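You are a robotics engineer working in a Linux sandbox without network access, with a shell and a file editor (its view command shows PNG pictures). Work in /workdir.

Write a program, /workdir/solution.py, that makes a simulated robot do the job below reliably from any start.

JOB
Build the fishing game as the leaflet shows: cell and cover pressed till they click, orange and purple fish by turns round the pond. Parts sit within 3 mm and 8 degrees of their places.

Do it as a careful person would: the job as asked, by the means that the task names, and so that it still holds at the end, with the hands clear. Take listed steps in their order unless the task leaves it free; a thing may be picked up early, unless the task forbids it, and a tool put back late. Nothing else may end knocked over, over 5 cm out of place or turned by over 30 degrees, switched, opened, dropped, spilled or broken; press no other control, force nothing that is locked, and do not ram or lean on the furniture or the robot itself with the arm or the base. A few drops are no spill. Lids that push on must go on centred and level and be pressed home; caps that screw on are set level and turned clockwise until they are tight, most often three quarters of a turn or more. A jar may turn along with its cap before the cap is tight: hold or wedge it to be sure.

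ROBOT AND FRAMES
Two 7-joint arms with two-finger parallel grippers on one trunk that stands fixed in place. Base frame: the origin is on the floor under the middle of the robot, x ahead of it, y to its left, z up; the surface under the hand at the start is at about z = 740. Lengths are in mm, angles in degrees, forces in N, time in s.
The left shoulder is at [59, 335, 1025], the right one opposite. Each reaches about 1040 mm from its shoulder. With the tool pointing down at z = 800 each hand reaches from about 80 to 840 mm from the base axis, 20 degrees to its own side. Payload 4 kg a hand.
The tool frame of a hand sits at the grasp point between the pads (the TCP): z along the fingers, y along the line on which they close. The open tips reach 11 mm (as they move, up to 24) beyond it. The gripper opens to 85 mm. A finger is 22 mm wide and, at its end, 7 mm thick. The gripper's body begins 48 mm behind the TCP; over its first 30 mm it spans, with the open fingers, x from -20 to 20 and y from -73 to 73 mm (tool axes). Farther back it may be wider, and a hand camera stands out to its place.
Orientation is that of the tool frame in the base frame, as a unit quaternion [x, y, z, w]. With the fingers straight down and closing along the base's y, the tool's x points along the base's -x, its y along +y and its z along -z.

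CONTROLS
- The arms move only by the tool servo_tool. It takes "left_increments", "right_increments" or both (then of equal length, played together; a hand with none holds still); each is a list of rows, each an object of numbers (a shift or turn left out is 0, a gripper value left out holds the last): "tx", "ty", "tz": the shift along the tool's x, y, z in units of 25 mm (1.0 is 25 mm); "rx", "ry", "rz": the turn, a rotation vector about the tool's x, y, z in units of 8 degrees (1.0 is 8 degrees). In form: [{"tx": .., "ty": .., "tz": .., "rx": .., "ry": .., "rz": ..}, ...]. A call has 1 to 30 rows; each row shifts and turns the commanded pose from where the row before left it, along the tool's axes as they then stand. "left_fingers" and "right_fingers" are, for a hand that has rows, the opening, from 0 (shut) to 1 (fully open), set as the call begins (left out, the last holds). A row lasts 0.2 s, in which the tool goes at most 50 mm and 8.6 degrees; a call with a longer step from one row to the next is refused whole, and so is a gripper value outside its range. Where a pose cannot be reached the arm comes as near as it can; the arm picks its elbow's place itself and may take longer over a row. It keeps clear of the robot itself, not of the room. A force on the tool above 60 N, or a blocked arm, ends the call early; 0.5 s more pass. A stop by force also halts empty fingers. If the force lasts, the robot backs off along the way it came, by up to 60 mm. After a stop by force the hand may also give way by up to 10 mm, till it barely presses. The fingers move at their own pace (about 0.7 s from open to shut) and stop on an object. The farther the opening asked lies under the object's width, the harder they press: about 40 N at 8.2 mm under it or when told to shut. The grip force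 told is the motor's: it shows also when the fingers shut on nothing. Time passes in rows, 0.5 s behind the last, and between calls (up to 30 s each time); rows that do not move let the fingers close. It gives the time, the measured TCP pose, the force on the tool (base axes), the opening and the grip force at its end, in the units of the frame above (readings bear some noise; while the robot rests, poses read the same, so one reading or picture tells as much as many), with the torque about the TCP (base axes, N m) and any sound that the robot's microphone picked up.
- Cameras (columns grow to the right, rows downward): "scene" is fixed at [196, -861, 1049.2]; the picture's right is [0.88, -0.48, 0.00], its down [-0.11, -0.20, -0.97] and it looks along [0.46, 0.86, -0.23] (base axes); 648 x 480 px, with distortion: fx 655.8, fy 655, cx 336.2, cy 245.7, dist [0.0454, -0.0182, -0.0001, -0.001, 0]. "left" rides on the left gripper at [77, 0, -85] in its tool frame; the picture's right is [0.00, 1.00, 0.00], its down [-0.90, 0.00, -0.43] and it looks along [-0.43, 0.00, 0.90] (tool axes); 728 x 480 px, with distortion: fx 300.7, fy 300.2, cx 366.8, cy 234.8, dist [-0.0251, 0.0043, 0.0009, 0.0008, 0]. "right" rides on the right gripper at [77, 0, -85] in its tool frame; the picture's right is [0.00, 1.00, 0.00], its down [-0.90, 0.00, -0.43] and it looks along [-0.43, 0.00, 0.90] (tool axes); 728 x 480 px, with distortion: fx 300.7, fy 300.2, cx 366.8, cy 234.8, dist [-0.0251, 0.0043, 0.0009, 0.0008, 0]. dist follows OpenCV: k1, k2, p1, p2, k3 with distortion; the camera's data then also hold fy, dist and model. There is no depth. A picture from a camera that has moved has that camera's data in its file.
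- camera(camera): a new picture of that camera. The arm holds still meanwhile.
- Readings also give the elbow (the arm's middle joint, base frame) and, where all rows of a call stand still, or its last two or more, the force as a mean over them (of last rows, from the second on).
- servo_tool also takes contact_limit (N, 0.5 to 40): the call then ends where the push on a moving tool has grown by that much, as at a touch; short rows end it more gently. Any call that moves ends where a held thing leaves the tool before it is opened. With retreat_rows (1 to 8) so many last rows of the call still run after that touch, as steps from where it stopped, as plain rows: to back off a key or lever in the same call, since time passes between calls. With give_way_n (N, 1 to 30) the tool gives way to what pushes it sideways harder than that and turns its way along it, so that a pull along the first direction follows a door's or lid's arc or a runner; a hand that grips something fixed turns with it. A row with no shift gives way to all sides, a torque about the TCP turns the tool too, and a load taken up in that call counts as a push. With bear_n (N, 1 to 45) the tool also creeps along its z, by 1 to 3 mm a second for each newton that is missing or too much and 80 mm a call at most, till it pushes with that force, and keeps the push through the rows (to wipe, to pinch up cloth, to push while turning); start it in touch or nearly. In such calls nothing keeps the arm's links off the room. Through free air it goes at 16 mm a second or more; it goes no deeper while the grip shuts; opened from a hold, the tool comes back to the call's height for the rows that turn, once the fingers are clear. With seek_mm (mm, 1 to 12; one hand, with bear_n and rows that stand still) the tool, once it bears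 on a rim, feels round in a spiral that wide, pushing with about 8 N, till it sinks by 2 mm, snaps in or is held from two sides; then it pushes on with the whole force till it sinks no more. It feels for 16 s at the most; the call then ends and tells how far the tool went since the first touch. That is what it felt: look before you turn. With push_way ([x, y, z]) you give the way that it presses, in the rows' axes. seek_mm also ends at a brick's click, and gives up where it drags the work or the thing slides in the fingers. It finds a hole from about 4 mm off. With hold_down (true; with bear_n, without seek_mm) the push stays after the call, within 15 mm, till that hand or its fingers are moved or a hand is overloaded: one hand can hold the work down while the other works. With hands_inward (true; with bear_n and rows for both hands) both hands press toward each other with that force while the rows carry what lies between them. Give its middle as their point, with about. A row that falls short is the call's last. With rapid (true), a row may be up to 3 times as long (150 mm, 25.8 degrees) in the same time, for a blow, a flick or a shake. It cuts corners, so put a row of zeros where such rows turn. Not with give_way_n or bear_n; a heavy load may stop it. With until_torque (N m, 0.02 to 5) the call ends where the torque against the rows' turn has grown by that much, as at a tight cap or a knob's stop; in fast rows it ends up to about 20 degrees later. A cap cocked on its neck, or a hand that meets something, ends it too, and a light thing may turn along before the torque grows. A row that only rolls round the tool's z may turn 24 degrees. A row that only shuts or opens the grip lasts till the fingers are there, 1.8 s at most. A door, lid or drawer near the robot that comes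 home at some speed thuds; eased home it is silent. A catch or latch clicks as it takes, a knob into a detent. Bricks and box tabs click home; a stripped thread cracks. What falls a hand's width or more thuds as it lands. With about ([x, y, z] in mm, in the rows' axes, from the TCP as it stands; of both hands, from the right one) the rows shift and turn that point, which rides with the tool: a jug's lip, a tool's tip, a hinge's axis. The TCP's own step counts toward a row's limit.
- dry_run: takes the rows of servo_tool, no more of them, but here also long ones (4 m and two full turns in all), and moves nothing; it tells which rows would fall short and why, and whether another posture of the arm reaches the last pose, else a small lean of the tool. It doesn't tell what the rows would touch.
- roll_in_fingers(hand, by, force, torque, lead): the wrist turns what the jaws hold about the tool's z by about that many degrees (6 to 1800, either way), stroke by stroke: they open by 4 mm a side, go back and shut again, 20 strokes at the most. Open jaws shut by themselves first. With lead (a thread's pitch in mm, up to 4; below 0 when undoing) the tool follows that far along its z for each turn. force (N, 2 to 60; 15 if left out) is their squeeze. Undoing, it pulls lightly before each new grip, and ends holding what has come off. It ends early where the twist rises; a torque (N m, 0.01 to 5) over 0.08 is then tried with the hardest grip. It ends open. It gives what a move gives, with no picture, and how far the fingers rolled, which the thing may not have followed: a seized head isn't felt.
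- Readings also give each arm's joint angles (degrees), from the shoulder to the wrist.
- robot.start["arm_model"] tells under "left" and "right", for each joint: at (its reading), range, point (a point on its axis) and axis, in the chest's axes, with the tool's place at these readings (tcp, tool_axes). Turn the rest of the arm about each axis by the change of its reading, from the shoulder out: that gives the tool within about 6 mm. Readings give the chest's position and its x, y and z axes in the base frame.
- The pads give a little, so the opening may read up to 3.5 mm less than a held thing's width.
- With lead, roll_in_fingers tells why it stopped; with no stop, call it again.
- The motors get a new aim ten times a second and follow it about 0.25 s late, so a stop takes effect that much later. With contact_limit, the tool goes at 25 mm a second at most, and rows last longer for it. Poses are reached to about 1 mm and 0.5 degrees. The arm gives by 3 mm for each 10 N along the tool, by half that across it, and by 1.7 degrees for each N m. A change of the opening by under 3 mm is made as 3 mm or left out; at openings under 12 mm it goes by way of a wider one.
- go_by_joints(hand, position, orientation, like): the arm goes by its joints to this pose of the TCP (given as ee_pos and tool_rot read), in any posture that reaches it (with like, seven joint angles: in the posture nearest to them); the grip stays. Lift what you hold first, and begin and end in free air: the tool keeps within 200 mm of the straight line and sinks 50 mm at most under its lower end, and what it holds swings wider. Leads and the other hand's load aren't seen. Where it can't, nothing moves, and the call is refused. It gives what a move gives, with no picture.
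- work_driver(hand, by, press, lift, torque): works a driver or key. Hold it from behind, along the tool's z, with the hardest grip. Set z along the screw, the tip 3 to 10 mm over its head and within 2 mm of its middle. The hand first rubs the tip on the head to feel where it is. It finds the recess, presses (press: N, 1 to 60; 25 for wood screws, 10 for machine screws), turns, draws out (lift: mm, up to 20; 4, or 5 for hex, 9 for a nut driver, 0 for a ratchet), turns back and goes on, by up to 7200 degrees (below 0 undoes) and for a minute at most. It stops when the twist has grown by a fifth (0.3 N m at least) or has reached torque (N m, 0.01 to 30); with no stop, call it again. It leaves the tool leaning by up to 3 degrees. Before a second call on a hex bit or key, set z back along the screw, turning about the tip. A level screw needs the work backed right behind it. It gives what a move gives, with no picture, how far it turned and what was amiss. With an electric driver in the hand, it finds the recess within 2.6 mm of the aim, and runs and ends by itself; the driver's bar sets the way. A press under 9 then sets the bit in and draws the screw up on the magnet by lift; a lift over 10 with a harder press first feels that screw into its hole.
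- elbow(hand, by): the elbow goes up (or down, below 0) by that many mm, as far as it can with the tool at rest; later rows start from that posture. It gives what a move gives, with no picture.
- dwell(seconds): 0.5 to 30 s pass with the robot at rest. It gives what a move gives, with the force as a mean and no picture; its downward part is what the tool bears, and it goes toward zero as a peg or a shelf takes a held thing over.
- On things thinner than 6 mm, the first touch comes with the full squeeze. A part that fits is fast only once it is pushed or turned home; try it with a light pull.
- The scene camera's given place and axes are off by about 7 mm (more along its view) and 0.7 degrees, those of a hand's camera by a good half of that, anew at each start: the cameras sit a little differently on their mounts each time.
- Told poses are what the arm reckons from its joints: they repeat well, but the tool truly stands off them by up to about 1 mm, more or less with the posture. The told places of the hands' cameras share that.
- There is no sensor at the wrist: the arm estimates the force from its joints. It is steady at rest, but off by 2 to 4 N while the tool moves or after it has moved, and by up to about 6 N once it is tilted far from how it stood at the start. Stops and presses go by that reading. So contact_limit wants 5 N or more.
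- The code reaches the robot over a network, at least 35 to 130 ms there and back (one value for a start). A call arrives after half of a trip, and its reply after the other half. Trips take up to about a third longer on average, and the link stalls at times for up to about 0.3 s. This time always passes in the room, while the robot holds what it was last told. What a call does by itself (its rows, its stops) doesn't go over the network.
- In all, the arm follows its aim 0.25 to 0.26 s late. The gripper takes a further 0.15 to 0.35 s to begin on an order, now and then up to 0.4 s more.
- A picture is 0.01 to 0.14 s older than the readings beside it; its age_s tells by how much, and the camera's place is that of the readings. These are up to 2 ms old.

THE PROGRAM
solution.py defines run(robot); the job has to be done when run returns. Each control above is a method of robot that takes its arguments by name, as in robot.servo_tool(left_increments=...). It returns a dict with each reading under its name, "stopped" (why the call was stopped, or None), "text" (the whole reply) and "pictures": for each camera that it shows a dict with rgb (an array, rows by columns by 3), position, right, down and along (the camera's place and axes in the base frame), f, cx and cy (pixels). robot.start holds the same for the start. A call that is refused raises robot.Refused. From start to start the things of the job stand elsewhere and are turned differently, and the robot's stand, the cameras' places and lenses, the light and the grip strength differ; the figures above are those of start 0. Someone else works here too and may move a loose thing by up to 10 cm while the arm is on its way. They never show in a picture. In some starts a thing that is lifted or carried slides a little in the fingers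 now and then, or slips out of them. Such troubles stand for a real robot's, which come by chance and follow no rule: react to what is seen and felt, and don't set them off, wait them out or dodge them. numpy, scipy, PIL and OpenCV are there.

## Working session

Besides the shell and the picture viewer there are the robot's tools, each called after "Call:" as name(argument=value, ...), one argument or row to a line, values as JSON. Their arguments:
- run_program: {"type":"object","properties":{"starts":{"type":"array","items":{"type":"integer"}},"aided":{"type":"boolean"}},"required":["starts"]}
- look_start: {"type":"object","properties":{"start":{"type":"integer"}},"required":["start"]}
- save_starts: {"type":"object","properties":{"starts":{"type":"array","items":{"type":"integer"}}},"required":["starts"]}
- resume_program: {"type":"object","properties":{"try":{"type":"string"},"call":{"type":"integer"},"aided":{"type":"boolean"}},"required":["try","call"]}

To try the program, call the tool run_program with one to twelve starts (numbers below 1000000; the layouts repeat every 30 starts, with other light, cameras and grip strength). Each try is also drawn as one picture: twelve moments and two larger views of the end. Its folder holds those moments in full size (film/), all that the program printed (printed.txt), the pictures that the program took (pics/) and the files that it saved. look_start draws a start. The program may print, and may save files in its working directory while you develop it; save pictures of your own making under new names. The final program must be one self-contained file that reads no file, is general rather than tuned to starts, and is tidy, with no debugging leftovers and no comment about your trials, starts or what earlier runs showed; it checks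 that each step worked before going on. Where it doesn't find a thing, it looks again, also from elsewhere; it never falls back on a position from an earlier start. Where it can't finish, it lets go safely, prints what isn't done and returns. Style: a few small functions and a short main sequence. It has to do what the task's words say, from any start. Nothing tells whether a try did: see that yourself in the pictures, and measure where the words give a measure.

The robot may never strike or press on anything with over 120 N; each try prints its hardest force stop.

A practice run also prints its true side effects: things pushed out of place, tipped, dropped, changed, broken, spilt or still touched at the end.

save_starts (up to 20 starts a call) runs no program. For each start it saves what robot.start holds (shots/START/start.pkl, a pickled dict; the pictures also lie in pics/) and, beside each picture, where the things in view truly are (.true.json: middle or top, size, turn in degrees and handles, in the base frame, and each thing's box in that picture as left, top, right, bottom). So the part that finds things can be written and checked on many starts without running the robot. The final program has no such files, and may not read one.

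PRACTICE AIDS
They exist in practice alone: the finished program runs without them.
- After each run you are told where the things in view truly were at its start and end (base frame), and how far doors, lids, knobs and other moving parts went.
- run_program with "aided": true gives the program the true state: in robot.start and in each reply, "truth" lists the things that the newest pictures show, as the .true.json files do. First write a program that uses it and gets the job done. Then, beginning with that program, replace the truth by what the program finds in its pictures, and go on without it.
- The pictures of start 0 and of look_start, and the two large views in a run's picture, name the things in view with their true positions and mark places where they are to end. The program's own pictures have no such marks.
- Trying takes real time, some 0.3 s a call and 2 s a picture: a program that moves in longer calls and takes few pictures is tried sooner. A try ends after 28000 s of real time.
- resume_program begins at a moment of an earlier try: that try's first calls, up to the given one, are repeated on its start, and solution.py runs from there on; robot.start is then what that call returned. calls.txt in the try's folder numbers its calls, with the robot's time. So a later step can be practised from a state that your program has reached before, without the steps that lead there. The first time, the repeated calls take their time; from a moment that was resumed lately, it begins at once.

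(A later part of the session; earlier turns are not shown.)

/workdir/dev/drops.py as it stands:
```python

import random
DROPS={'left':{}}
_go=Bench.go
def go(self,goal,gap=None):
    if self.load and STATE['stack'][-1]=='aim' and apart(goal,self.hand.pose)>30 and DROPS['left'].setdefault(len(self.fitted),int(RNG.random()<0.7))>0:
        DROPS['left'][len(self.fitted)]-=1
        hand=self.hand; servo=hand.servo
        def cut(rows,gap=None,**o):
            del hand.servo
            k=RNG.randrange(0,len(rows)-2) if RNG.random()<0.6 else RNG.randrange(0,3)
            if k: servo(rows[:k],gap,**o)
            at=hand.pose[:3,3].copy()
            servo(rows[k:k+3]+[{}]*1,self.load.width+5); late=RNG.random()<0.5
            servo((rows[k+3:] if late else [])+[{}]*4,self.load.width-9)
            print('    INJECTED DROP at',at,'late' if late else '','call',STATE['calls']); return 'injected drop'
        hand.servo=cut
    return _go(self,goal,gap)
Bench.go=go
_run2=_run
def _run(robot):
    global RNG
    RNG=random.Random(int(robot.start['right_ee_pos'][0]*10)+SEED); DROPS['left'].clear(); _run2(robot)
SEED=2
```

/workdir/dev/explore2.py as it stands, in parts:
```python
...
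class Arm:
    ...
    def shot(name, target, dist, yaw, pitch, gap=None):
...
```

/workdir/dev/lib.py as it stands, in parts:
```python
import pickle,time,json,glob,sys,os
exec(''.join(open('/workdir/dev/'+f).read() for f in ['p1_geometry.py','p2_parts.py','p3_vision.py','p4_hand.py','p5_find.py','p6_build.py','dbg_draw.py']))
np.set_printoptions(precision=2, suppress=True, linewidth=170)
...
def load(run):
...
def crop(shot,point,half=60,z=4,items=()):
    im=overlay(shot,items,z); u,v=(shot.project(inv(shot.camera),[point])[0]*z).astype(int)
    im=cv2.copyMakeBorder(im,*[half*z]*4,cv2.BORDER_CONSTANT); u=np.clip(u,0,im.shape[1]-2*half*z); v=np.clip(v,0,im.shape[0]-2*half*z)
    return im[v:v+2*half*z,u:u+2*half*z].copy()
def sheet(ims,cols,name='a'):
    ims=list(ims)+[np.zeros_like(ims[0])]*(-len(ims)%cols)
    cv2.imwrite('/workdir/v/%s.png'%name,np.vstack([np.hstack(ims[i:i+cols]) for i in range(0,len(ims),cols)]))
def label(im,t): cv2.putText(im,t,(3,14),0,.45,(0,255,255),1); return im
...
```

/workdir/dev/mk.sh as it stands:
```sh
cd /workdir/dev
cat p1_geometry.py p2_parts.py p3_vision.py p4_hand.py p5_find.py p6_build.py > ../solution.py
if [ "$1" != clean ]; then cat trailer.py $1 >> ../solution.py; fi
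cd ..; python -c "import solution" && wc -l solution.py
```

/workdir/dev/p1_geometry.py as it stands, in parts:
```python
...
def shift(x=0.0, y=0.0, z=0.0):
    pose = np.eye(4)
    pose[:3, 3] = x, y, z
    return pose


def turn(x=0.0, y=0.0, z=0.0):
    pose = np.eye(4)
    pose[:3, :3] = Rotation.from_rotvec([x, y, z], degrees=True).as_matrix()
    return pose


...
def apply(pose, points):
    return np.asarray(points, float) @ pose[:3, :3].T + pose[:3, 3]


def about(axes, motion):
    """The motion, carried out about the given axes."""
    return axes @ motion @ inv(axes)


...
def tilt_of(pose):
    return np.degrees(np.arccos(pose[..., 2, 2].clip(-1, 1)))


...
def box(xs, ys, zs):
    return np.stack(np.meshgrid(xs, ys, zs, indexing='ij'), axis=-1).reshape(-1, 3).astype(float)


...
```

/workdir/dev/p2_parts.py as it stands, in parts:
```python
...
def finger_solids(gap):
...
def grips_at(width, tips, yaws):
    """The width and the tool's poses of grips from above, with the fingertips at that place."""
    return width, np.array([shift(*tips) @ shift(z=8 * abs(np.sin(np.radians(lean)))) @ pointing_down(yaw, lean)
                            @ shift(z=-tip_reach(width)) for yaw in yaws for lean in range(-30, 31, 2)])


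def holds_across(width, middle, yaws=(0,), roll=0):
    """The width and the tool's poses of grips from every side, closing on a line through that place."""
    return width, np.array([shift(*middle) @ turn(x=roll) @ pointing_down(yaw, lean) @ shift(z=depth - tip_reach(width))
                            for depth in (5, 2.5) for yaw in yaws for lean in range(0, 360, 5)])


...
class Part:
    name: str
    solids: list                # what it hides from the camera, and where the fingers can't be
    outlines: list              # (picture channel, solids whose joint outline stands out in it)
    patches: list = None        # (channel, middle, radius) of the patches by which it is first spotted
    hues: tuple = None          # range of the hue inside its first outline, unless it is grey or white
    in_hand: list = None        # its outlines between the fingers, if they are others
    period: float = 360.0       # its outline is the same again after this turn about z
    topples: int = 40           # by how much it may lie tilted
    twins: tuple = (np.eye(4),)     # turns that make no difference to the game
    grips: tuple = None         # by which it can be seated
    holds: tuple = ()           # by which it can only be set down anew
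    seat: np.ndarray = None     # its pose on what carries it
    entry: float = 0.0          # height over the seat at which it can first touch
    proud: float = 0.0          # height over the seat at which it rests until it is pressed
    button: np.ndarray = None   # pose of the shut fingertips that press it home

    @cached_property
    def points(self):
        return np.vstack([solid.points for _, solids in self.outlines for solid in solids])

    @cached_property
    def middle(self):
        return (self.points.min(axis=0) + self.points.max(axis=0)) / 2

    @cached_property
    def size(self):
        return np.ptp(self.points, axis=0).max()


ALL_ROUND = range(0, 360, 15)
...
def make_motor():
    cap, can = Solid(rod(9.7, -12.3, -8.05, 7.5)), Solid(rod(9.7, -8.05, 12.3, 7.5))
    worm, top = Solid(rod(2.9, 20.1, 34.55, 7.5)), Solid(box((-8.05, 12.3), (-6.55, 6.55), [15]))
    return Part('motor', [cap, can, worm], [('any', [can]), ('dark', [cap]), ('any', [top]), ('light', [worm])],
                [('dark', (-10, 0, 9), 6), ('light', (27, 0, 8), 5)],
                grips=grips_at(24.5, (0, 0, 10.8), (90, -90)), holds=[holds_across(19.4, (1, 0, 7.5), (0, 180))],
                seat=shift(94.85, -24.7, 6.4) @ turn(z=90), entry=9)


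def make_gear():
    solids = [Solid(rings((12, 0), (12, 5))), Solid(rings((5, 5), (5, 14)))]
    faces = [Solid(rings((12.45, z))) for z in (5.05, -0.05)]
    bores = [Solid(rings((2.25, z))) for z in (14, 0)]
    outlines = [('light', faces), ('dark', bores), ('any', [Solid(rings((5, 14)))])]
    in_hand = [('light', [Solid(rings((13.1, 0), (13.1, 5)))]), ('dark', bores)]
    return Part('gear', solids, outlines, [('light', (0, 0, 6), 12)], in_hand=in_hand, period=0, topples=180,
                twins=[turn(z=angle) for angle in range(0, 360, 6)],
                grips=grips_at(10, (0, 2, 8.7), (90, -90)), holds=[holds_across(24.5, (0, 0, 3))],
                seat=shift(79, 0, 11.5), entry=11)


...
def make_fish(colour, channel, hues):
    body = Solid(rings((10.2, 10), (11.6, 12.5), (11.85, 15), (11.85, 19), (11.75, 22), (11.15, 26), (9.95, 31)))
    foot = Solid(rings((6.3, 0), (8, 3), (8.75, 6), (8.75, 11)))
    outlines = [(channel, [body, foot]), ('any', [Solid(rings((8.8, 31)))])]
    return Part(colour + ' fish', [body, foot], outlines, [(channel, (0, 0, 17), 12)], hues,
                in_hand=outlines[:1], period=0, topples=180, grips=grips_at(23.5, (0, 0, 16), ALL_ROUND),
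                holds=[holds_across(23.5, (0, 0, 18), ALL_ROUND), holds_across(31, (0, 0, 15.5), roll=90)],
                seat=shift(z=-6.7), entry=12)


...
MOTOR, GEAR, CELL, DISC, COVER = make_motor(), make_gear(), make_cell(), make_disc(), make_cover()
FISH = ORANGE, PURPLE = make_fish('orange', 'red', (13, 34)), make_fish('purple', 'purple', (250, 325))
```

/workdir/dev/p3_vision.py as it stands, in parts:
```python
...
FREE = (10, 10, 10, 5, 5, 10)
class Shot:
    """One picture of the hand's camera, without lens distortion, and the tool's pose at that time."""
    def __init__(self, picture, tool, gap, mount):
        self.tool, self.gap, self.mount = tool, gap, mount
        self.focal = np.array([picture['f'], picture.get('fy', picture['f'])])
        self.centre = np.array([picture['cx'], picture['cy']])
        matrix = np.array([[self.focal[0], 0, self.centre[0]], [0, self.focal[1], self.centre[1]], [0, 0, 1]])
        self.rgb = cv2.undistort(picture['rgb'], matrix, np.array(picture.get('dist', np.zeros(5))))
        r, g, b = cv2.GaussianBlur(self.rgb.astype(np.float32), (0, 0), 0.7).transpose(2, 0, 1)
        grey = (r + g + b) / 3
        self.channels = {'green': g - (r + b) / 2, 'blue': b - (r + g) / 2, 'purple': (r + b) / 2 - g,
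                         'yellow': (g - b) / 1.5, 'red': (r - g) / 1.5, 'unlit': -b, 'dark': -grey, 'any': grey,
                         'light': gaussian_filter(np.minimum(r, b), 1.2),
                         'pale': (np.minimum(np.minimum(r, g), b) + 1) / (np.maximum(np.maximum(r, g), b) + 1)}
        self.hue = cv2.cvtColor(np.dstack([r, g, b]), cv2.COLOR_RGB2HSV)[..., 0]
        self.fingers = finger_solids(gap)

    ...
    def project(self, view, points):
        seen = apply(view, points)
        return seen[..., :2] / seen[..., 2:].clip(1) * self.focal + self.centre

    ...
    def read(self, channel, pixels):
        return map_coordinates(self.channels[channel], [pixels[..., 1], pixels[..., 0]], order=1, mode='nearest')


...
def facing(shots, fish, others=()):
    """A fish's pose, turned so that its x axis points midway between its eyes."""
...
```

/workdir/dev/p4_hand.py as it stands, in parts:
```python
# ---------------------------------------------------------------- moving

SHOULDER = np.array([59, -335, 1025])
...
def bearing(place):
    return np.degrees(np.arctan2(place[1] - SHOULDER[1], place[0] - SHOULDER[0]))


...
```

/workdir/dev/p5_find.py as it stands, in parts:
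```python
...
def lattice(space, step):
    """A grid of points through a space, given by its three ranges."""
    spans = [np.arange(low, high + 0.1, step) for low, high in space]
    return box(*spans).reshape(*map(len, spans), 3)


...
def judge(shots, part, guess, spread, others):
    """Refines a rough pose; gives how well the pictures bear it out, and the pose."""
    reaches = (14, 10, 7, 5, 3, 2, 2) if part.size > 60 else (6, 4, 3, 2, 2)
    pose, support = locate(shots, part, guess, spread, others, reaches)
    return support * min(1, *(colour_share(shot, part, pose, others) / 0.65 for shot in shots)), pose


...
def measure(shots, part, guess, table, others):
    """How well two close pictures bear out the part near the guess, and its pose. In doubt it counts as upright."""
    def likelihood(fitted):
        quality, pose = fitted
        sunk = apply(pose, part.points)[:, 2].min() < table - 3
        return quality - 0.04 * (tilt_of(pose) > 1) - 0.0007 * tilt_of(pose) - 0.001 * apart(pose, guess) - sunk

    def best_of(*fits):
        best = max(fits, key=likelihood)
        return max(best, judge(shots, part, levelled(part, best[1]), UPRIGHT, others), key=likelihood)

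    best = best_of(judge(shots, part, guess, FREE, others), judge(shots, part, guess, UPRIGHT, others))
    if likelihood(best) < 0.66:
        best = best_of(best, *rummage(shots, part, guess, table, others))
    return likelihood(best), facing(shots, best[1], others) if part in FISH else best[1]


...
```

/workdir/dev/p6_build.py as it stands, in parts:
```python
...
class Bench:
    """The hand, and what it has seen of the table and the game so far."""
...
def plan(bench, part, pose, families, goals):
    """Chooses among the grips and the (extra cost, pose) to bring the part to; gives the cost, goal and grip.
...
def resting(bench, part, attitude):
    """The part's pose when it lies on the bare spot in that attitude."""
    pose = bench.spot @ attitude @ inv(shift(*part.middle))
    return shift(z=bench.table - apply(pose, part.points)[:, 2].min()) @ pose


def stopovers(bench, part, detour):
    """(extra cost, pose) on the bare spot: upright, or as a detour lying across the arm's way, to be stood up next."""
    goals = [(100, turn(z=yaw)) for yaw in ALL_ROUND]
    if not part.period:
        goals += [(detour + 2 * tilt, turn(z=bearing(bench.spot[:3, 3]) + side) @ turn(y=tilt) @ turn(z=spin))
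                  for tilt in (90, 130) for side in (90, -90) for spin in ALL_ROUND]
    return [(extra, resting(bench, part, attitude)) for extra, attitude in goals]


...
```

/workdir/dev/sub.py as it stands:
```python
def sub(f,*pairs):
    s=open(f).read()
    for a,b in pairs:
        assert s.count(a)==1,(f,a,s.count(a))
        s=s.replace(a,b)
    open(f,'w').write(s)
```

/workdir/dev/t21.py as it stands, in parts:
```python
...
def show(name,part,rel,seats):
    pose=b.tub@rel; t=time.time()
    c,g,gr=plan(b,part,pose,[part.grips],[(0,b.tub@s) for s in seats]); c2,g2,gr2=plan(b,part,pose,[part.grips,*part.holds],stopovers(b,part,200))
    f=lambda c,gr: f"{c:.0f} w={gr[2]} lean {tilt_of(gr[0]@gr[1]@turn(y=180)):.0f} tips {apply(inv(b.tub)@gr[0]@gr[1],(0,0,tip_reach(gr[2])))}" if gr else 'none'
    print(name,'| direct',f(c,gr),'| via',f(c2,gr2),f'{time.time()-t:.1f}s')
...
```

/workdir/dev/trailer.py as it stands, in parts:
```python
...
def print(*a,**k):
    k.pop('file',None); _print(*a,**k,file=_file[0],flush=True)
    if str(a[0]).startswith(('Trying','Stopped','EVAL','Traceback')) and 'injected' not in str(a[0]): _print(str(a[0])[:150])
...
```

```bash
cd /workdir/runs/018_start2; sed -n '1,75p' log.txt | grep -v "track_tub\|\[\]" | cut -c1-150 | head -50; cd ../018_start11;  sed -n '5,25p' log.txt | grep -v "track_tub\|\[\]" | cut -c1-150
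```

```text
    scan #1 [(0.98, 589, -93)]
    measure #3 tub q=1.00 [589.11 -93.93 741.   -87.27] truth-est [ 0.48 -0.08 -0.25] yaw 0 tilt 0/0 
    spot [ 384.   -102.    741.11]
    mount [-1.22 -0.01 -1.7   0.19  0.08 -0.08] tub [589.12 -93.77 741.11 -87.22]
== motor t=51.5 call 18
    scan #8 [(0.74, 542, -273), (0.29, 799, -159), (0.25, 787, -172), (0.23, 633, -277)]
    measure #10 motor q=0.82 [ 542.5  -272.99  740.66  -12.2 ] truth-est [0.04 0.25 0.54] yaw 0 tilt 0/0 
    plan cost 4 goal [ 569.03 -189.71  747.32    2.78] tilt 0 width 24 leans 0 0
    pick #11 motor 0.86 moved [ 0.17  0.51  0.03 -0.   -0.    0.36] truth-est [-0.25 -0.28  0.51] yaw -0 tilt 0/0
    picked: tool yaw 78 lean 0 gap 25.2
    INJECTED DROP at [ 569.5 -189.5  823.1]  call 34
Trying again: injected drop.
    empty_hand done, call 35
    measure #13 motor q=0.58 [ 567.56 -188.14  751.46    3.31] truth-est [ 0.5  -0.05 -0.88] yaw -0 tilt 114/4 RUMMAGED
    plan cost 9 goal [ 568.87 -189.96  747.4     2.69] tilt 0 width 24 leans 4 0
    pick #14 motor 0.67 moved [-0.01 -0.22  0.03 -0.04  0.09  1.28] truth-est [ 0.5  -0.07 -0.89] yaw -2 tilt 114/4
    picked: tool yaw 95 lean 4 gap 25.5
    in_fingers #15 0.68 moved [ 0.31 -0.51  0.06 -0.01 -0.13  0.83] truth-est [ 0.67 -0.22 -0.97] yaw -2 tilt 118/0
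    in_fingers #16 0.70 moved [ -0.08  -3.47   1.59 -20.41   0.51   0.82] truth-est [-0.06  1.53 -2.24] yaw -3 tilt 118/20
    in_fingers #17 0.93 moved [ 0.01  0.25  0.05  0.28  0.19 -0.28] truth-est [-0.19  2.39 -1.52] yaw -2 tilt 98/1
    in_fingers #18 0.90 moved [-0.03  0.08 -0.01  0.23  0.1  -0.08] truth-est [ 0.58  1.76 -1.72] yaw -2 tilt 98/0
    in_fingers #19 0.88 moved [-0.    0.08 -0.02  0.19  0.03  0.06] truth-est [ 0.44  1.73 -1.88] yaw -3 tilt 98/0
    in_fingers #20 0.89 moved [-0.02  0.1  -0.02  0.18  0.05  0.07] truth-est [ 0.64  1.98 -1.31] yaw -3 tilt 99/0
    in_fingers #21 0.93 moved [-0.02  0.05 -0.03  0.13  0.04  0.07] truth-est [-0.02  1.6  -1.36] yaw -3 tilt 99/0
    in_fingers #22 0.93 moved [0.01 0.02 0.01 0.11 0.   0.04] truth-est [-0.13  1.8  -1.06] yaw -3 tilt 99/0
    in_fingers #23 0.94 moved [ 0.02  0.01 -0.01  0.07 -0.03  0.09] truth-est [ 0.39  1.79 -1.7 ] yaw -2 tilt 99/0
Trying again: the motor does not go into its seat.
    in_fingers #24 0.97 moved [ 0.01 -0.05 -0.02  0.01 -0.11  0.31] truth-est [-0.    2.31 -0.67] yaw -3 tilt 99/0
    let go at [   5.   -218.37    4.03   -0.09   -0.22   89.71] F [-0.2, -0.7, 1.2]
    set_down done, call 95
    empty_hand done, call 95
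    measure #26 motor q=0.52 [372.99 -96.65 745.74  -0.15] truth-est [ 0.18  0.38 -1.17] yaw -1 tilt 98/34 RUMMAGED
    plan cost 43 goal [ 568.55 -187.59  747.46    1.51] tilt 0 width 24 leans 16 18
    pick #27 motor 0.58 moved [ 0.26 -0.48  0.33  0.01 -0.32 -0.48] truth-est [-0.04  1.07 -1.17] yaw -0 tilt 98/34
    picked: tool yaw 90 lean 16 gap 25.5
    in_fingers #28 0.92 moved [ 0.42  5.82  2.41 48.37 -0.52  0.16] truth-est [ 0.64 -0.28 -2.13] yaw -1 tilt 133/48
    in_fingers #29 1.05 moved [ 0.01 -0.15  0.3  -0.14  0.18  0.09] truth-est [-0.32 -2.02 -1.67] yaw 0 tilt 179/0
    in_fingers #30 1.05 moved [ 0.01 -0.01  0.01 -0.09 -0.01 -0.02] truth-est [-0.16 -1.36 -1.73] yaw 0 tilt 179/0
    in_fingers #31 1.03 moved [-0.02 -0.02  0.01 -0.1   0.06 -0.01] truth-est [ 0.15 -1.26 -1.73] yaw 0 tilt 179/0
    in_fingers #32 1.05 moved [-0.01 -0.    0.01 -0.06  0.07  0.02] truth-est [ 0.48 -2.03 -1.96] yaw 0 tilt 179/0
    in_fingers #33 1.04 moved [-0.   -0.01  0.01 -0.05  0.03 -0.  ] truth-est [-0.26 -2.07 -1.78] yaw 1 tilt 178/0
    in_fingers #34 1.02 moved [-0.04 -0.01 -0.   -0.03  0.01 -0.08] truth-est [ 0.5  -1.77 -2.03] yaw 1 tilt 178/0
    in_fingers #35 1.03 moved [ 0.01 -0.    0.   -0.04  0.09  0.04] truth-est [-0.08 -1.8  -1.55] yaw 1 tilt 178/0
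    in_fingers #36 1.03 moved [-0.01  0.    0.    0.02  0.06  0.02] truth-est [-0.25 -1.64 -1.72] yaw 0 tilt 178/0
Trying again: the motor does not go into its seat.
    in_fingers #37 1.09 moved [-0.04  0.04 -0.29  0.12  0.12  0.04] truth-est [ 0.22 -1.33 -1.33] yaw 0 tilt 178/0
    let go at [   2.42 -217.54    2.12   -0.46    0.12   90.07] F [0.0, 1.6, 3.4]
    set_down done, call 155
    empty_hand done, call 155
    measure #39 motor q=0.87 [ 373.94 -103.17  740.26    3.39] truth-est [-0.62 -0.47  0.93] yaw -0 tilt 180/0 
== motor t=52.3 call 18
    scan #8 [(0.73, 536, -287), (0.31, 771, -166), (0.26, 760, -172), (0.25, 589, -356)]
    measure #10 motor q=0.83 [ 537.01 -286.93  740.21   20.62] truth-est [ 0.04 -0.82  0.89] yaw -1 tilt 0/1 
    plan cost 4 goal [ 516.5  -158.06  747.06  -31.7 ] tilt 0 width 24 leans 1 0
    pick #11 motor 0.87 moved [-0.35 -0.19  0.    0.    0.   -0.12] truth-est [ 0.3  -0.49  0.89] yaw -1 tilt 0/1
    picked: tool yaw 110 lean 1 gap 25.2
    INJECTED DROP at [ 536.4 -287.6  790.4]  call 33
Trying again: injected drop.
    empty_hand done, call 34
    measure #13 motor q=0.83 [ 546.78 -315.53  740.58   22.76] truth-est [ 0.35 -0.54  0.58] yaw 0 tilt 180/1 RUMMAGED
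    plan cost 4 goal [ 516.5  -158.06  747.06  -31.7 ] tilt 0 width 24 leans 1 0
    pick #14 motor 0.92 moved [-0.08 -0.05 -0.   -0.    0.    0.66] truth-est [ 0.45 -0.58  0.59] yaw -0 tilt 180/1
    picked: tool yaw 113 lean 1 gap 25.6
    in_fingers #15 0.93 moved [ 0.29  0.21  0.02 -0.11  0.   -0.63] truth-est [-0.27 -0.63  0.5 ] yaw 0 tilt 180/0
    let go at [ 94.57 -24.46   6.71  -0.1   -0.19  89.93] F [-0.6, -0.5, 1.1]
    measure #17 motor q=0.73 [ 516.67 -157.9   747.47  -31.42] truth-est [ 0.2  -0.52 -0.27] yaw 0 tilt 180/0 
== gear t=135.8 call 56
    scan #18 [(0.79, 600, -357), (0.21, 660, -130), (0.21, 788, -224), (0.15, 680, -87)]
    measure #20 gear q=0.62 [ 600.63 -358.12  740.34   16.08] truth-est [-0.63  0.12  0.36] yaw -72 tilt 0/0 RUMMAGED
```

```bash
cd /workdir/dev; cat > t25.py <<'E'
from lib import *
ims=[]
for run,idx in (('018_start11',(9,10,11,12,13,14)),('018_start2',(12,13,25,26,38,39))):
    L=load(run)
    for i in idx:
        e=L[i]; t=[t for t in e[2] if t['name']=='game motor'][0]
        ims.append(label(crop(e[1],t['centre'],60,3),f"{i} tilt {t['tilt']}"))
sheet(ims,4)
E
python t25.py
```

```text
(no output)
```

View /workdir/v/a.png

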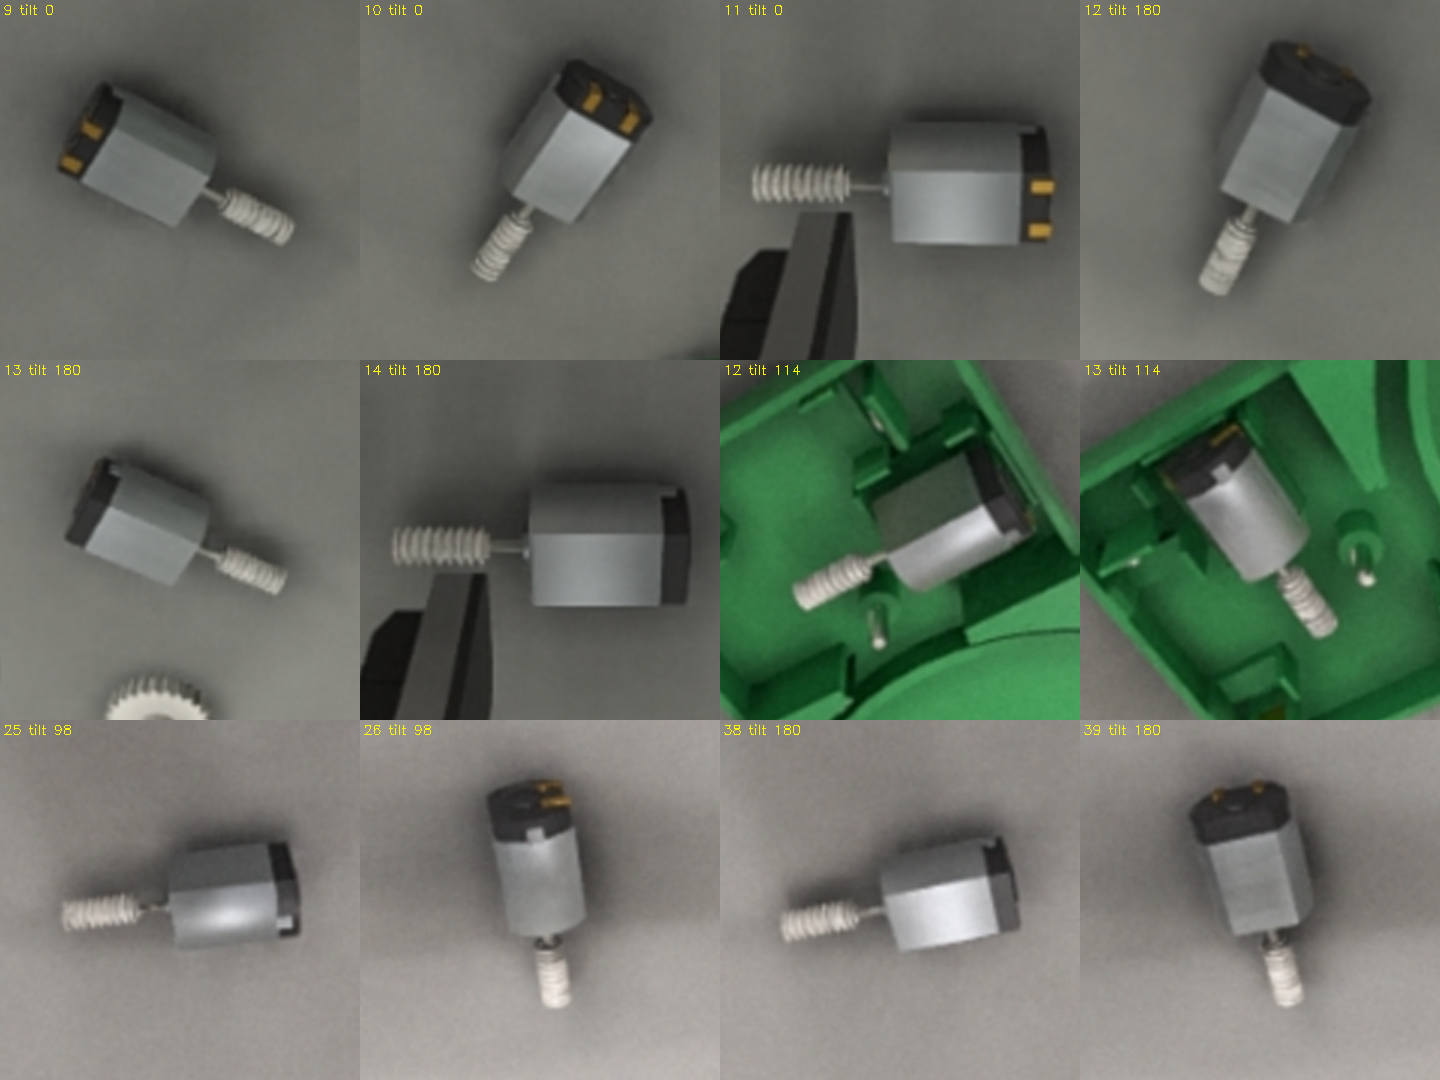

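```bash
cd /workdir/dev; cat > t26.py <<'E'
from lib import *
from scipy.optimize import minimize
data=[]
for f in sorted(glob.glob('/workdir/runs/01[4-8]*/log.pkl')):
    run=f.split('/')[3]; L=load(run+'/../'+run); 
    txt=open(f.replace('.pkl','.txt')).read().splitlines()
    for line in txt:
        if 'measure #' in line and ' motor ' in line:
            i=int(line.split('#')[1].split()[0]); v=np.array(line.split('[')[1].split(']')[0].split(),float)
            t=[t for t in L[i][2] if t['name']=='game motor']
            if not t: continue
            data.append((run,i,L.raw[i-1],L.raw[i],v,t[0],line.split('tilt')[1].split()[0]))
pickle.dump(data,open('motors.pkl','wb')); print(len(data))
def mk(e):
    p=dict(e[1]); p['rgb']=cv2.imdecode(p['rgb'],1) if p['rgb'].ndim<3 else p['rgb']; return Shot(p,e[2],e[3],e[4])
g=lattice([(-16,-5),(-8,8),(12,17)],0.5); acc=0
for run,i,a,b,v,t,_ in data[:40]:
    if t['tilt']>2: continue
    pose=shift(*v[:3])@turn(z=v[3])
    for s in (mk(a),mk(b)): acc=acc+s.read('red',s.project(inv(s.camera)@pose,g)).clip(0)
for side in (1,-1):
    m=acc*(g[...,1]*side>0); k=np.unravel_index(m.argmax(),m.shape); print(g[k],m.max())
E
python t26.py
```

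```text
72
[-11.5   4.   15. ] 1623.5796
[-11.5  -4.   15. ] 1630.6885
```

```bash
cd /workdir/dev; python - <<'E'
from sub import sub
sub('p1_geometry.py',
('''def holds_across(width, middle, yaws=(0,), roll=0):''','''def holds_across(width, middle, yaws=(0,), roll=0, depths=(5, 2.5)):'''),
("for depth in (5, 2.5) for yaw","for depth in depths for yaw"))
sub('p2_parts.py',
("""grips=grips_at(24.5, (0, 0, 10.8), (90, -90)), holds=[holds_across(19.4, (1, 0, 7.5), (0, 180))],
""","""grips=grips_at(24.5, (0, 0, 10.8), (90, -90)), spins=(90, -90),
                holds=[holds_across(19.4, (1, 0, 7.5), (0, 180)), holds_across(24.5, (0, 0, 7.5), (90, -90), 0, [-3.5])],
"""),
("""    seat: np.ndarray = None ""","""    spins: tuple = ()           # turns about z after which it can be laid on its side
    seat: np.ndarray = None """),
("holds=[holds_across(24.5, (0, 0, 3))],","holds=[holds_across(24.5, (0, 0, 3))], spins=ALL_ROUND,"),
("seat=shift(z=-6.7), entry=12","spins=ALL_ROUND, seat=shift(z=-6.7), entry=12"))
sub('p3_vision.py',
("""# ---------------------------------------------------------------- moving
""","""# ---------------------------------------------------------------- moving
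""")) if 0 else None
s=open('p3_vision.py').read()
s=s.rstrip('\n')+'''


def rolled(motor, angle):
    return motor @ about(shift(z=7.5), turn(x=angle))


def by_its_tabs(shots, motor):
    """The motor's pose, or the same rolled half round: whichever way its two brass tabs show."""
    def brass(pose):
        tabs = box([-11.5], (-4, 4), [15])[:, None] + box(*[(-1, 0, 1)] * 3)
        return np.mean([shot.read('red', shot.project(inv(shot.camera) @ pose, tabs)).max(axis=1) for shot in shots])

    up, down = sorted((motor, rolled(motor, 180)), key=tilt_of)
    return up if brass(up) > max(brass(down), 9) else down


'''
open('p3_vision.py','w').write(s)
sub('p5_find.py',
("""    return likelihood(best), facing(shots, best[1], others) if part in FISH else best[1]
""","""    if part is MOTOR:
        best = best_of(best, *(judge(shots, part, rolled(best[1], angle), FREE, others) for angle in (-60, 60, 90)))
        return likelihood(best), by_its_tabs(shots, best[1])
    return likelihood(best), facing(shots, best[1], others) if part in FISH else best[1]
"""))
sub('p6_build.py',
("""    goals = [(100, turn(z=yaw)) for yaw in ALL_ROUND]
    if not part.period:
        goals += [(detour + 2 * tilt, turn(z=bearing(bench.spot[:3, 3]) + side) @ turn(y=tilt) @ turn(z=spin))
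                  for tilt in (90, 130) for side in (90, -90) for spin in ALL_ROUND]
""","""    goals = [(100, turn(z=yaw)) for yaw in ALL_ROUND]
    goals += [(detour + 2 * tilt, turn(z=bearing(bench.spot[:3, 3]) + side) @ turn(y=tilt) @ turn(z=spin))
              for tilt in (90, 130) for side in (90, -90) for spin in part.spins]
"""))
E
head -c 300 p4_hand.py | head -3
cat > t27.py <<'E'
from lib import *
def mk(e):
    p=dict(e[1]); p['rgb']=cv2.imdecode(p['rgb'],1) if p['rgb'].ndim<3 else p['rgb']; return Shot(p,e[2],e[3],e[4])
ok=[]
for run,i,a,b,v,t,tl in pickle.load(open('motors.pkl','rb')):
    shots=[mk(a),mk(b)]; pose=shift(*v[:3])@turn(z=v[3])
    if norm(apply(pose,(10.7,0,7))[:2]-t['centre'][:2])>25: continue
    q,p=measure(shots,MOTOR,pose,b[7][2,3],[])
    tabs = box([-11.5], (-4, 4), [15])[:, None] + box(*[(-1, 0, 1)] * 3)
    br=lambda pose: np.mean([shot.read('red', shot.project(inv(shot.camera) @ pose, tabs)).max(axis=1) for shot in shots])
    if t['tilt']<3 and tilt_of(p)<4: ok.append((q,br(p),br(rolled(p,180))))
    else: print(run,i,f"q {q:.2f} tilt {t['tilt']}/{tilt_of(p):.0f} brass {br(p):.0f} other {br(rolled(p,180)):.0f}")
ok=np.array(ok); print(len(ok),ok.min(0),np.median(ok,axis=0),ok.max(0),np.sort(ok[:,1])[:8])
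E
python t27.py
```

```text
# ---------------------------------------------------------------- moving

SHOULDER = np.array([59, -335, 1025])Traceback (most recent call last):
  File "<stdin>", line 2, in <module>
  File "/workdir/dev/sub.py", line 4, in sub
    assert s.count(a)==1,(f,a,s.count(a))
           ^^^^^^^^^^^^^
AssertionError: ('p1_geometry.py', 'def holds_across(width, middle, yaws=(0,), roll=0):', 0)
Traceback (most recent call last):
  File "/workdir/dev/t27.py", line 11, in <module>
    if t['tilt']<3 and tilt_of(p)<4: ok.append((q,br(p),br(rolled(p,180))))
                                                           ^^^^^^
NameError: name 'rolled' is not defined
```

```bash
cd /workdir/dev; python - <<'E'
from sub import sub
sub('p2_parts.py',
('''def holds_across(width, middle, yaws=(0,), roll=0):''','''def holds_across(width, middle, yaws=(0,), roll=0, depths=(5, 2.5)):'''),
("for depth in (5, 2.5) for yaw","for depth in depths for yaw"),
("""grips=grips_at(24.5, (0, 0, 10.8), (90, -90)), holds=[holds_across(19.4, (1, 0, 7.5), (0, 180))],
""","""grips=grips_at(24.5, (0, 0, 10.8), (90, -90)), spins=(90, -90),
                holds=[holds_across(19.4, (1, 0, 7.5), (0, 180)),
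                       holds_across(24.5, (0, 0, 7.5), (90, -90), depths=[-3.5])],
"""),
("""    seat: np.ndarray = None ""","""    spins: tuple = ()           # turns about z after which it can be laid on its side
    seat: np.ndarray = None """),
("holds=[holds_across(24.5, (0, 0, 3))],","holds=[holds_across(24.5, (0, 0, 3))], spins=ALL_ROUND,"),
("seat=shift(z=-6.7), entry=12","spins=ALL_ROUND, seat=shift(z=-6.7), entry=12"))
s=open('p3_vision.py').read()
s=s.rstrip('\n')+'''


def rolled(motor, angle):
    return motor @ about(shift(z=7.5), turn(x=angle))


def by_its_tabs(shots, motor):
    """The motor's pose, or the same rolled half round: whichever way its two brass tabs show."""
    def brass(pose):
        tabs = box([-11.5], (-4, 4), [15])[:, None] + box(*[(-1, 0, 1)] * 3)
        return np.mean([shot.read('red', shot.project(inv(shot.camera) @ pose, tabs)).max(axis=1) for shot in shots])

    up, down = sorted((motor, rolled(motor, 180)), key=tilt_of)
    return up if brass(up) > max(brass(down), 9) else down


'''
open('p3_vision.py','w').write(s)
sub('p5_find.py',
("""    return likelihood(best), facing(shots, best[1], others) if part in FISH else best[1]
""","""    if part is MOTOR:
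        best = best_of(best, *(judge(shots, part, rolled(best[1], angle), FREE, others) for angle in (-60, 60, 90)))
        return likelihood(best), by_its_tabs(shots, best[1])
    return likelihood(best), facing(shots, best[1], others) if part in FISH else best[1]
"""))
sub('p6_build.py',
("""    goals = [(100, turn(z=yaw)) for yaw in ALL_ROUND]
    if not part.period:
        goals += [(detour + 2 * tilt, turn(z=bearing(bench.spot[:3, 3]) + side) @ turn(y=tilt) @ turn(z=spin))
                  for tilt in (90, 130) for side in (90, -90) for spin in ALL_ROUND]
""","""    goals = [(100, turn(z=yaw)) for yaw in ALL_ROUND]
    goals += [(detour + 2 * tilt, turn(z=bearing(bench.spot[:3, 3]) + side) @ turn(y=tilt) @ turn(z=spin))
              for tilt in (90, 130) for side in (90, -90) for spin in part.spins]
"""))
E
python t27.py
```

```text
016_start13 13 q 0.72 tilt 13/13 brass 26 other -5
017_start13 13 q 0.77 tilt 17/16 brass 22 other 10
018_start11 13 q 0.86 tilt 180/180 brass 3 other 0
018_start11 17 q 0.73 tilt 180/180 brass -4 other 0
018_start2 13 q 0.68 tilt 114/111 brass 0 other -2
018_start2 26 q 0.77 tilt 98/97 brass 8 other 2
018_start2 39 q 0.87 tilt 180/180 brass 6 other 2
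018_start2 43 q 0.75 tilt 180/178 brass -3 other 2
60 [ 0.65 12.63 -7.9 ] [ 0.81 20.49  1.79] [ 0.93 25.89  9.65] [12.63 12.87 13.14 13.66 13.84 16.12 16.72 16.88]
```

```bash
cd /workdir/dev; cat > t28.py <<'E'
from lib import *
def mk(e):
    p=dict(e[1]); p['rgb']=cv2.imdecode(p['rgb'],1) if p['rgb'].ndim<3 else p['rgb']; return Shot(p,e[2],e[3],e[4])
if not os.path.exists('motors2.pkl'):
  D=[]
  for run,i,a,b,v,t,tl in pickle.load(open('motors.pkl','rb')):
    shots=[mk(a),mk(b)]; pose=shift(*v[:3])@turn(z=v[3])
    if norm(apply(pose,(10.7,0,7))[:2]-t['centre'][:2])>25: continue
    q,p=measure(shots,MOTOR,pose,b[7][2,3],[]); D.append((run,i,a,b,p,t['tilt']))
  pickle.dump(D,open('motors2.pkl','wb'))
tabs = box([-11.5], (-4, 4), [15])[:, None] + box(*[(-1, 0, 1)] * 3)
ok=[]
for run,i,a,b,p,tilt in pickle.load(open('motors2.pkl','rb')):
    shots=[mk(a),mk(b)]
    def br(pose):
        out=[]
        for s in shots:
            px=s.project(inv(s.camera)@pose,tabs); v=s.read('red',px)+s.read('yellow',px)
            out.append([v.max(axis=1),np.ptp(v,axis=1),100*(v/(s.read('any',px)+10)).max(axis=1)])
        return np.mean(out,axis=(0,2))
    if tilt<3: ok.append(np.r_[br(p),br(rolled(p,180))])
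    else: print(run,i,tilt,br(p),br(rolled(p,180)))
ok=np.array(ok); print(ok.min(0),np.median(ok,axis=0),ok.max(0),sep='\n')
E
python t28.py
```

```text
016_start13 13 13 [79.13 55.21 52.91] [ 7.75 10.14 16.15]
017_start13 13 17 [65.58 47.6  56.16] [30.21 26.71 30.59]
018_start11 13 180 [10.16  8.42 16.07] [1.5  1.52 2.24]
018_start11 17 180 [0.96 6.53 2.99] [0.79 3.   1.34]
018_start2 13 114 [12.7  16.9  21.66] [3.37 5.32 6.76]
018_start2 26 98 [18.61 16.39 20.85] [3.38 2.7  3.69]
018_start2 39 180 [12.2   9.58 17.23] [2.52 1.67 2.87]
018_start2 43 180 [2.39 7.89 4.93] [1.79 1.77 2.45]
[37.08 20.62 39.27 -1.56  1.14 -5.76]
[60.43 37.87 51.48 12.32 12.71 12.4 ]
[74.91 52.84 56.35 28.09 24.68 23.02]
```

```bash
cd /workdir/dev; python - <<'E'
from sub import sub
sub('p3_vision.py',
("""        return np.mean([shot.read('red', shot.project(inv(shot.camera) @ pose, tabs)).max(axis=1) for shot in shots])
""","""        return np.mean([shot.read('warm', shot.project(inv(shot.camera) @ pose, tabs)).max(axis=1) for shot in shots])
"""),
("max(brass(down), 9)","max(brass(down), 0.42 * up[2, 2])"),
("'light': gaussian_filter(np.minimum(r, b), 1.2),","'light': gaussian_filter(np.minimum(r, b), 1.2), 'warm': (r - b) / (grey + 10),"))
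E
sed -i "s/shot.read('red', /100*shot.read('warm', /" t27.py; python t27.py
cat > t29.py <<'E'
from lib import *
class H: pass
b=Bench(H()); b.tub=shift(574,-105,741)@turn(z=-74); b.table=741; b.spot=shift(430,-440,741); b.fitted=[]
for place,detour in ((b.spot,480),(shift(600,-330,741),200),(None,200)):
  for roll in (60,90,130,180):
    out=[]
    for yaw in range(0,360,45) if place is not None else (0,):
        pose=rolled(shift(z=2)@b.tub@MOTOR.seat,roll) if place is None else shift(*(place-b.spot)[:3,3])@resting(b,MOTOR,turn(z=bearing(b.spot[:3,3])+yaw)@turn(x=roll))
        c,g,gr=plan(b,MOTOR,pose,[MOTOR.grips,*MOTOR.holds],stopovers(b,MOTOR,detour))
        if g is None or c>=1000: out.append('none'); continue
        tool=g@gr[1]; low=min(apply(tool,s.points)[:,2].min() for s in finger_solids(gr[2]))-741
        out.append(f"{c:.0f}:t{tilt_of(g):.0f} w{gr[2]:.0f} l{low:.0f}")
    print(detour,roll,' | '.join(out))
E
python t29.py
```

```text
016_start13 13 q 0.72 tilt 13/13 brass 79 other 24
017_start13 13 q 0.77 tilt 17/16 brass 84 other 46
018_start11 13 q 0.86 tilt 180/180 brass 24 other 3
018_start11 17 q 0.73 tilt 180/180 brass 4 other 2
018_start2 13 q 0.68 tilt 114/111 brass 33 other 10
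018_start2 26 q 0.77 tilt 98/97 brass 31 other 6
018_start2 39 q 0.87 tilt 180/180 brass 26 other 4
018_start2 43 q 0.75 tilt 180/178 brass 7 other 4
60 [ 0.65 58.9  -8.94] [ 0.81 77.21 18.41] [ 0.93 84.52 34.48] [58.9  61.81 67.41 70.06 70.11 72.24 72.34 72.41]
480 60 181:t0 w24 l8 | 180:t0 w24 l11 | 181:t0 w24 l5 | 179:t0 w24 l11 | 181:t0 w24 l11 | 180:t0 w24 l8 | 179:t0 w24 l8 | 180:t0 w24 l8
480 90 234:t0 w24 l4 | 664:t90 w24 l15 | 663:t90 w24 l15 | 663:t90 w24 l15 | 234:t0 w24 l4 | 234:t0 w24 l4 | 663:t90 w24 l15 | 233:t0 w24 l4
480 130 713:t90 w24 l11 | 712:t90 w24 l11 | 711:t90 w24 l11 | 711:t90 w24 l11 | 713:t90 w24 l11 | 712:t90 w24 l11 | 711:t90 w24 l11 | 711:t90 w24 l11
480 180 795:t90 w24 l6 | 794:t90 w24 l6 | 805:t130 w24 l10 | 794:t90 w24 l6 | 795:t90 w24 l6 | 795:t90 w24 l6 | 805:t130 w24 l10 | 794:t90 w24 l6
200 60 181:t0 w24 l8 | 180:t0 w24 l11 | 179:t0 w24 l6 | 179:t0 w24 l6 | 180:t0 w24 l11 | 181:t0 w24 l8 | 179:t0 w24 l11 | 179:t0 w24 l8
200 90 384:t90 w24 l15 | 385:t90 w24 l15 | 383:t90 w24 l15 | 383:t90 w24 l15 | 384:t90 w24 l15 | 385:t90 w24 l15 | 383:t90 w24 l15 | 383:t90 w24 l15
200 130 432:t90 w24 l11 | 433:t90 w24 l11 | 431:t90 w24 l11 | 431:t90 w24 l11 | 432:t90 w24 l11 | 433:t90 w24 l11 | 431:t90 w24 l11 | 431:t90 w24 l11
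200 180 527:t130 w24 l10 | 527:t130 w24 l10 | 526:t130 w24 l10 | 525:t130 w24 l10 | 527:t130 w24 l10 | 527:t130 w24 l10 | 526:t130 w24 l10 | 525:t130 w24 l10
200 60 181:t0 w24 l11
200 90 385:t90 w24 l15
200 130 433:t90 w24 l11
200 180 527:t130 w24 l10
```

```bash
cd /workdir/dev; (cat drops.py; echo "del STEPS[1:]") > drops_motor.py; sh mk.sh drops_motor.py; awk 'length>120' p*.py
```

```text
1262 solution.py
```

Call:
run_program(
  starts=[11,2],
  aided=true,
)

```text
start 11: the program ran to its end; ended at 260 s after 114 calls; force stops 0; side effects: none; picture: runs/019_start11/film.png
truly, at the start (base frame, mm): game tub middle [572.0, -116.0, 755.0], turned -122.0 degrees; game motor middle [547.0, -284.0, 748.0], turned 20.0 degrees; drive gear middle [600.0, -358.0, 747.0], turned -56.0 degrees; pond disc middle [548.0, 125.0, 754.0], turned -76.0 degrees; orange fish middle [730.0, 140.0, 759.0], turned -140.0 degrees; purple fish middle [730.0, 8.0, 759.0], turned -115.0 degrees; orange fish middle [730.0, 96.0, 759.0], turned -90.0 degrees; purple fish middle [730.0, -36.0, 759.0], turned -65.0 degrees; orange fish middle [730.0, 52.0, 759.0], turned -40.0 degrees; purple fish middle [730.0, -80.0, 759.0], turned -15.0 degrees; red cell middle [596.0, -429.0, 747.0], turned -82.0 degrees; motor cover middle [738.0, -338.0, 750.0], turned -124.0 degrees; black lever middle [575.0, 289.0, 763.0], turned -90.0 degrees; white plunger middle [575.0, 340.0, 757.0], turned 90.0 degrees; labelled cover middle [675.0, 315.0, 754.0], turned -90.0 degrees
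truly, at the end (base frame, mm): game tub middle [572.0, -116.0, 755.0], turned -122.0 degrees; game motor middle [525.0, -164.0, 754.0], turned -32.0 degrees; drive gear middle [600.0, -358.0, 747.0], turned -56.0 degrees; pond disc middle [548.0, 125.0, 754.0], turned -76.0 degrees; orange fish middle [730.0, 140.0, 759.0], turned -140.0 degrees; purple fish middle [730.0, 8.0, 759.0], turned -115.0 degrees; orange fish middle [730.0, 96.0, 759.0], turned -90.0 degrees; purple fish middle [730.0, -36.0, 759.0], turned -65.0 degrees; orange fish middle [730.0, 52.0, 759.0], turned -40.0 degrees; purple fish middle [730.0, -80.0, 759.0], turned -15.0 degrees; red cell middle [596.0, -429.0, 747.0], turned -82.0 degrees; motor cover middle [738.0, -338.0, 750.0], turned -124.0 degrees; fishing game leaflet middle [885.0, -37.0, 873.0], turned -94.0 degrees; white plunger middle [575.0, 340.0, 757.0], turned 90.0 degrees; black lever middle [575.0, 289.0, 763.0], turned -90.0 degrees; open housing middle [615.0, 480.0, 754.0], turned -90.0 degrees
EVAL FAIL mot 1.0/0/0 BAD gea 207.9/0/0 BAD cel 247.9/40/0 BAD dis 219.5/-14/0 BAD cov 260.3/-2/0 BAD ora 251.5/12/0 BAD pur 133.7/97/0 BAD ora 212.2/

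start 2: the program ran to its end; ended at 84 s after 43 calls; force stops 0; side effects: none; picture: runs/019_start2/film.png
truly, at the start (base frame, mm): game tub middle [591.0, -124.0, 755.0], turned -87.0 degrees; game motor middle [553.0, -275.0, 748.0], turned -12.0 degrees; drive gear middle [640.0, -278.0, 747.0], turned -97.0 degrees; pond disc middle [516.0, 126.0, 754.0], turned -80.0 degrees; orange fish middle [730.0, 140.0, 759.0], turned -140.0 degrees; purple fish middle [730.0, 8.0, 759.0], turned -115.0 degrees; orange fish middle [730.0, 96.0, 759.0], turned -90.0 degrees; purple fish middle [730.0, -36.0, 759.0], turned -65.0 degrees; orange fish middle [730.0, 52.0, 759.0], turned -40.0 degrees; purple fish middle [730.0, -80.0, 759.0], turned -15.0 degrees; red cell middle [480.0, -392.0, 747.0], turned -112.0 degrees; motor cover middle [664.0, -354.0, 750.0], turned -64.0 degrees; black lever middle [575.0, 289.0, 763.0], turned -90.0 degrees; white plunger middle [575.0, 340.0, 757.0], turned 90.0 degrees; labelled cover middle [675.0, 315.0, 754.0], turned -90.0 degrees; open housing middle [615.0, 480.0, 754.0], turned -90.0 degrees
truly, at the end (base frame, mm): game tub middle [591.0, -124.0, 755.0], turned -87.0 degrees; game motor middle [580.0, -190.0, 754.0], turned 2.0 degrees; drive gear middle [640.0, -278.0, 747.0], turned -97.0 degrees; pond disc middle [516.0, 126.0, 754.0], turned -80.0 degrees; orange fish middle [730.0, 140.0, 759.0], turned -140.0 degrees; purple fish middle [730.0, 8.0, 759.0], turned -115.0 degrees; orange fish middle [730.0, 96.0, 759.0], turned -90.0 degrees; purple fish middle [730.0, -36.0, 759.0], turned -65.0 degrees; orange fish middle [730.0, 52.0, 759.0], turned -40.0 degrees; purple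 fish middle [730.0, -80.0, 759.0], turned -15.0 degrees; red cell middle [480.0, -392.0, 747.0], turned -112.0 degrees; motor cover middle [664.0, -354.0, 750.0], turned -64.0 degrees; fishing game leaflet middle [906.0, -8.0, 873.0], turned -91.0 degrees; white plunger middle [575.0, 340.0, 757.0], turned 90.0 degrees; black lever middle [575.0, 289.0, 763.0], turned -90.0 degrees; open housing middle [615.0, 480.0, 754.0], turned -90.0 degrees
EVAL FAIL mot 0.8/-1/0 BAD gea 115.5/0/0 BAD cel 216.1/-25/0 BAD dis 232.3/7/0 BAD cov 174.2/23/0 BAD ora 234.3/97/0 BAD pur 154.2/62/0 BAD ora 195.8/
```

```bash
cd /workdir/runs; for s in 11 2; do sed -n '10,70p' 019_start$s/log.txt | grep -v "track_tub\|\[\]\|done, call\|picked\|spot" | cut -c1-150 | head -32; echo; done
```

```text
    INJECTED DROP at [ 536.8 -287.2  789. ]  call 33
Trying again: injected drop.
    measure #13 motor q=0.87 [ 527.59 -258.84  754.96 -159.98] truth-est [ 0.3  -0.86 -0.27] yaw 180 tilt 180/179 RUMMAGED
    plan cost 527 goal [ 417.51 -355.07  755.35   -4.12] tilt 130 width 24 leans 25 25
    pick #15 motor 0.64 moved [-0.09 -0.05 -0.02  0.01 -0.   -0.75] truth-est [ 0.45 -1.01 -0.29] yaw 179 tilt 180/179
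    in_fingers #16 0.94 moved [ 0.   -0.11 -0.01 -0.03  0.1   0.48] truth-est [ 0.11 -1.17 -0.62] yaw -180 tilt 130/130
    let go at [ 314.54   -5.37   14.6  -114.26   69.41  -32.46] F [-0.5, -1.3, 0.4]
    measure #18 motor q=0.67 [ 418.07 -355.11  754.84   -3.33] truth-est [ 0.   -0.42 -0.56] yaw 179 tilt 131/130 
    plan cost 713 goal [ 417.64 -353.32  750.39 -139.12] tilt 90 width 24 leans 20 20
    pick #19 motor 0.60 moved [-0.01 -0.29  0.29 -0.   -0.03 -0.03] truth-est [ 0.01 -0.01 -0.59] yaw 179 tilt 131/130
    in_fingers #20 0.92 moved [ 0.02 -0.05 -0.08 -0.08  0.29  0.09] truth-est [ 0.13 -1.42 -0.41] yaw -154 tilt 91/90
    let go at [312.15  -6.35   9.69 -80.    48.61 -48.78] F [-0.6, -1.1, 0.5]
    measure #22 motor q=0.58 [ 417.51 -354.48  751.19   -2.2 ] truth-est [-0.4  -1.52 -0.11] yaw 178 tilt 98/100 RUMMAGED
    plan cost 253 goal [ 415.63 -365.56  740.69  150.  ] tilt 0 width 24 leans 50 50
    pick #23 motor 0.65 moved [-0.03 -0.04 -0.47  0.01 -1.31 -0.22] truth-est [-0.6  -1.72 -0.22] yaw 177 tilt 98/100
    in_fingers #24 0.91 moved [ 0.36 -0.11 -0.05  0.01 -0.3   0.26] truth-est [-0.22 -0.84  0.84] yaw 0 tilt 2/0
    let go at [324.39  -0.9   -1.26   0.16  -0.1  -88.35] F [1.6, -3.0, 1.0]
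    measure #26 motor q=0.88 [ 416.92 -365.72  740.14  150.73] truth-est [-0.6  -0.54  1.06] yaw 0 tilt 0/0 
    plan cost 5 goal [ 516.56 -157.9   747.01  -31.71] tilt 0 width 24 leans 0 0
    pick #27 motor 0.82 moved [-0.17  0.12  0.05 -0.   -0.   -0.05] truth-est [-0.7  -0.36  1.01] yaw 0 tilt 0/0
    in_fingers #28 0.92 moved [ 0.25  0.35  0.06 -0.03 -0.14  0.35] truth-est [ 0.63 -0.6   0.65] yaw -0 tilt 0/0
    let go at [ 94.67 -24.8    6.33   0.02  -0.    90.01] F [0.4, 0.2, 0.6]
    measure #30 motor q=0.69 [ 515.83 -157.69  746.8   -31.71] truth-est [ 0.07 -0.69  0.4 ] yaw -0 tilt 0/0 
The game is built.
EVAL FAIL mot 1.0/0/0 BAD gea 207.9/0/0 BAD cel 247.9/40/0 BAD dis 219.5/-14/0 BAD cov 260.3/-2/0 BAD ora 251.5/12/0 BAD pur 133.7/97/0 BAD ora 212.2/

    INJECTED DROP at [ 568.6 -189.8  823.7]  call 34
Trying again: injected drop.
    measure #13 motor q=0.78 [ 569.44 -190.28  747.76    2.49] truth-est [-0.13 -0.18 -0.56] yaw -0 tilt 0/0 
The game is built.
EVAL FAIL mot 0.8/-1/0 BAD gea 115.5/0/0 BAD cel 216.1/-25/0 BAD dis 232.3/7/0 BAD cov 174.2/23/0 BAD ora 234.3/97/0 BAD pur 154.2/62/0 BAD ora 195.8/
```

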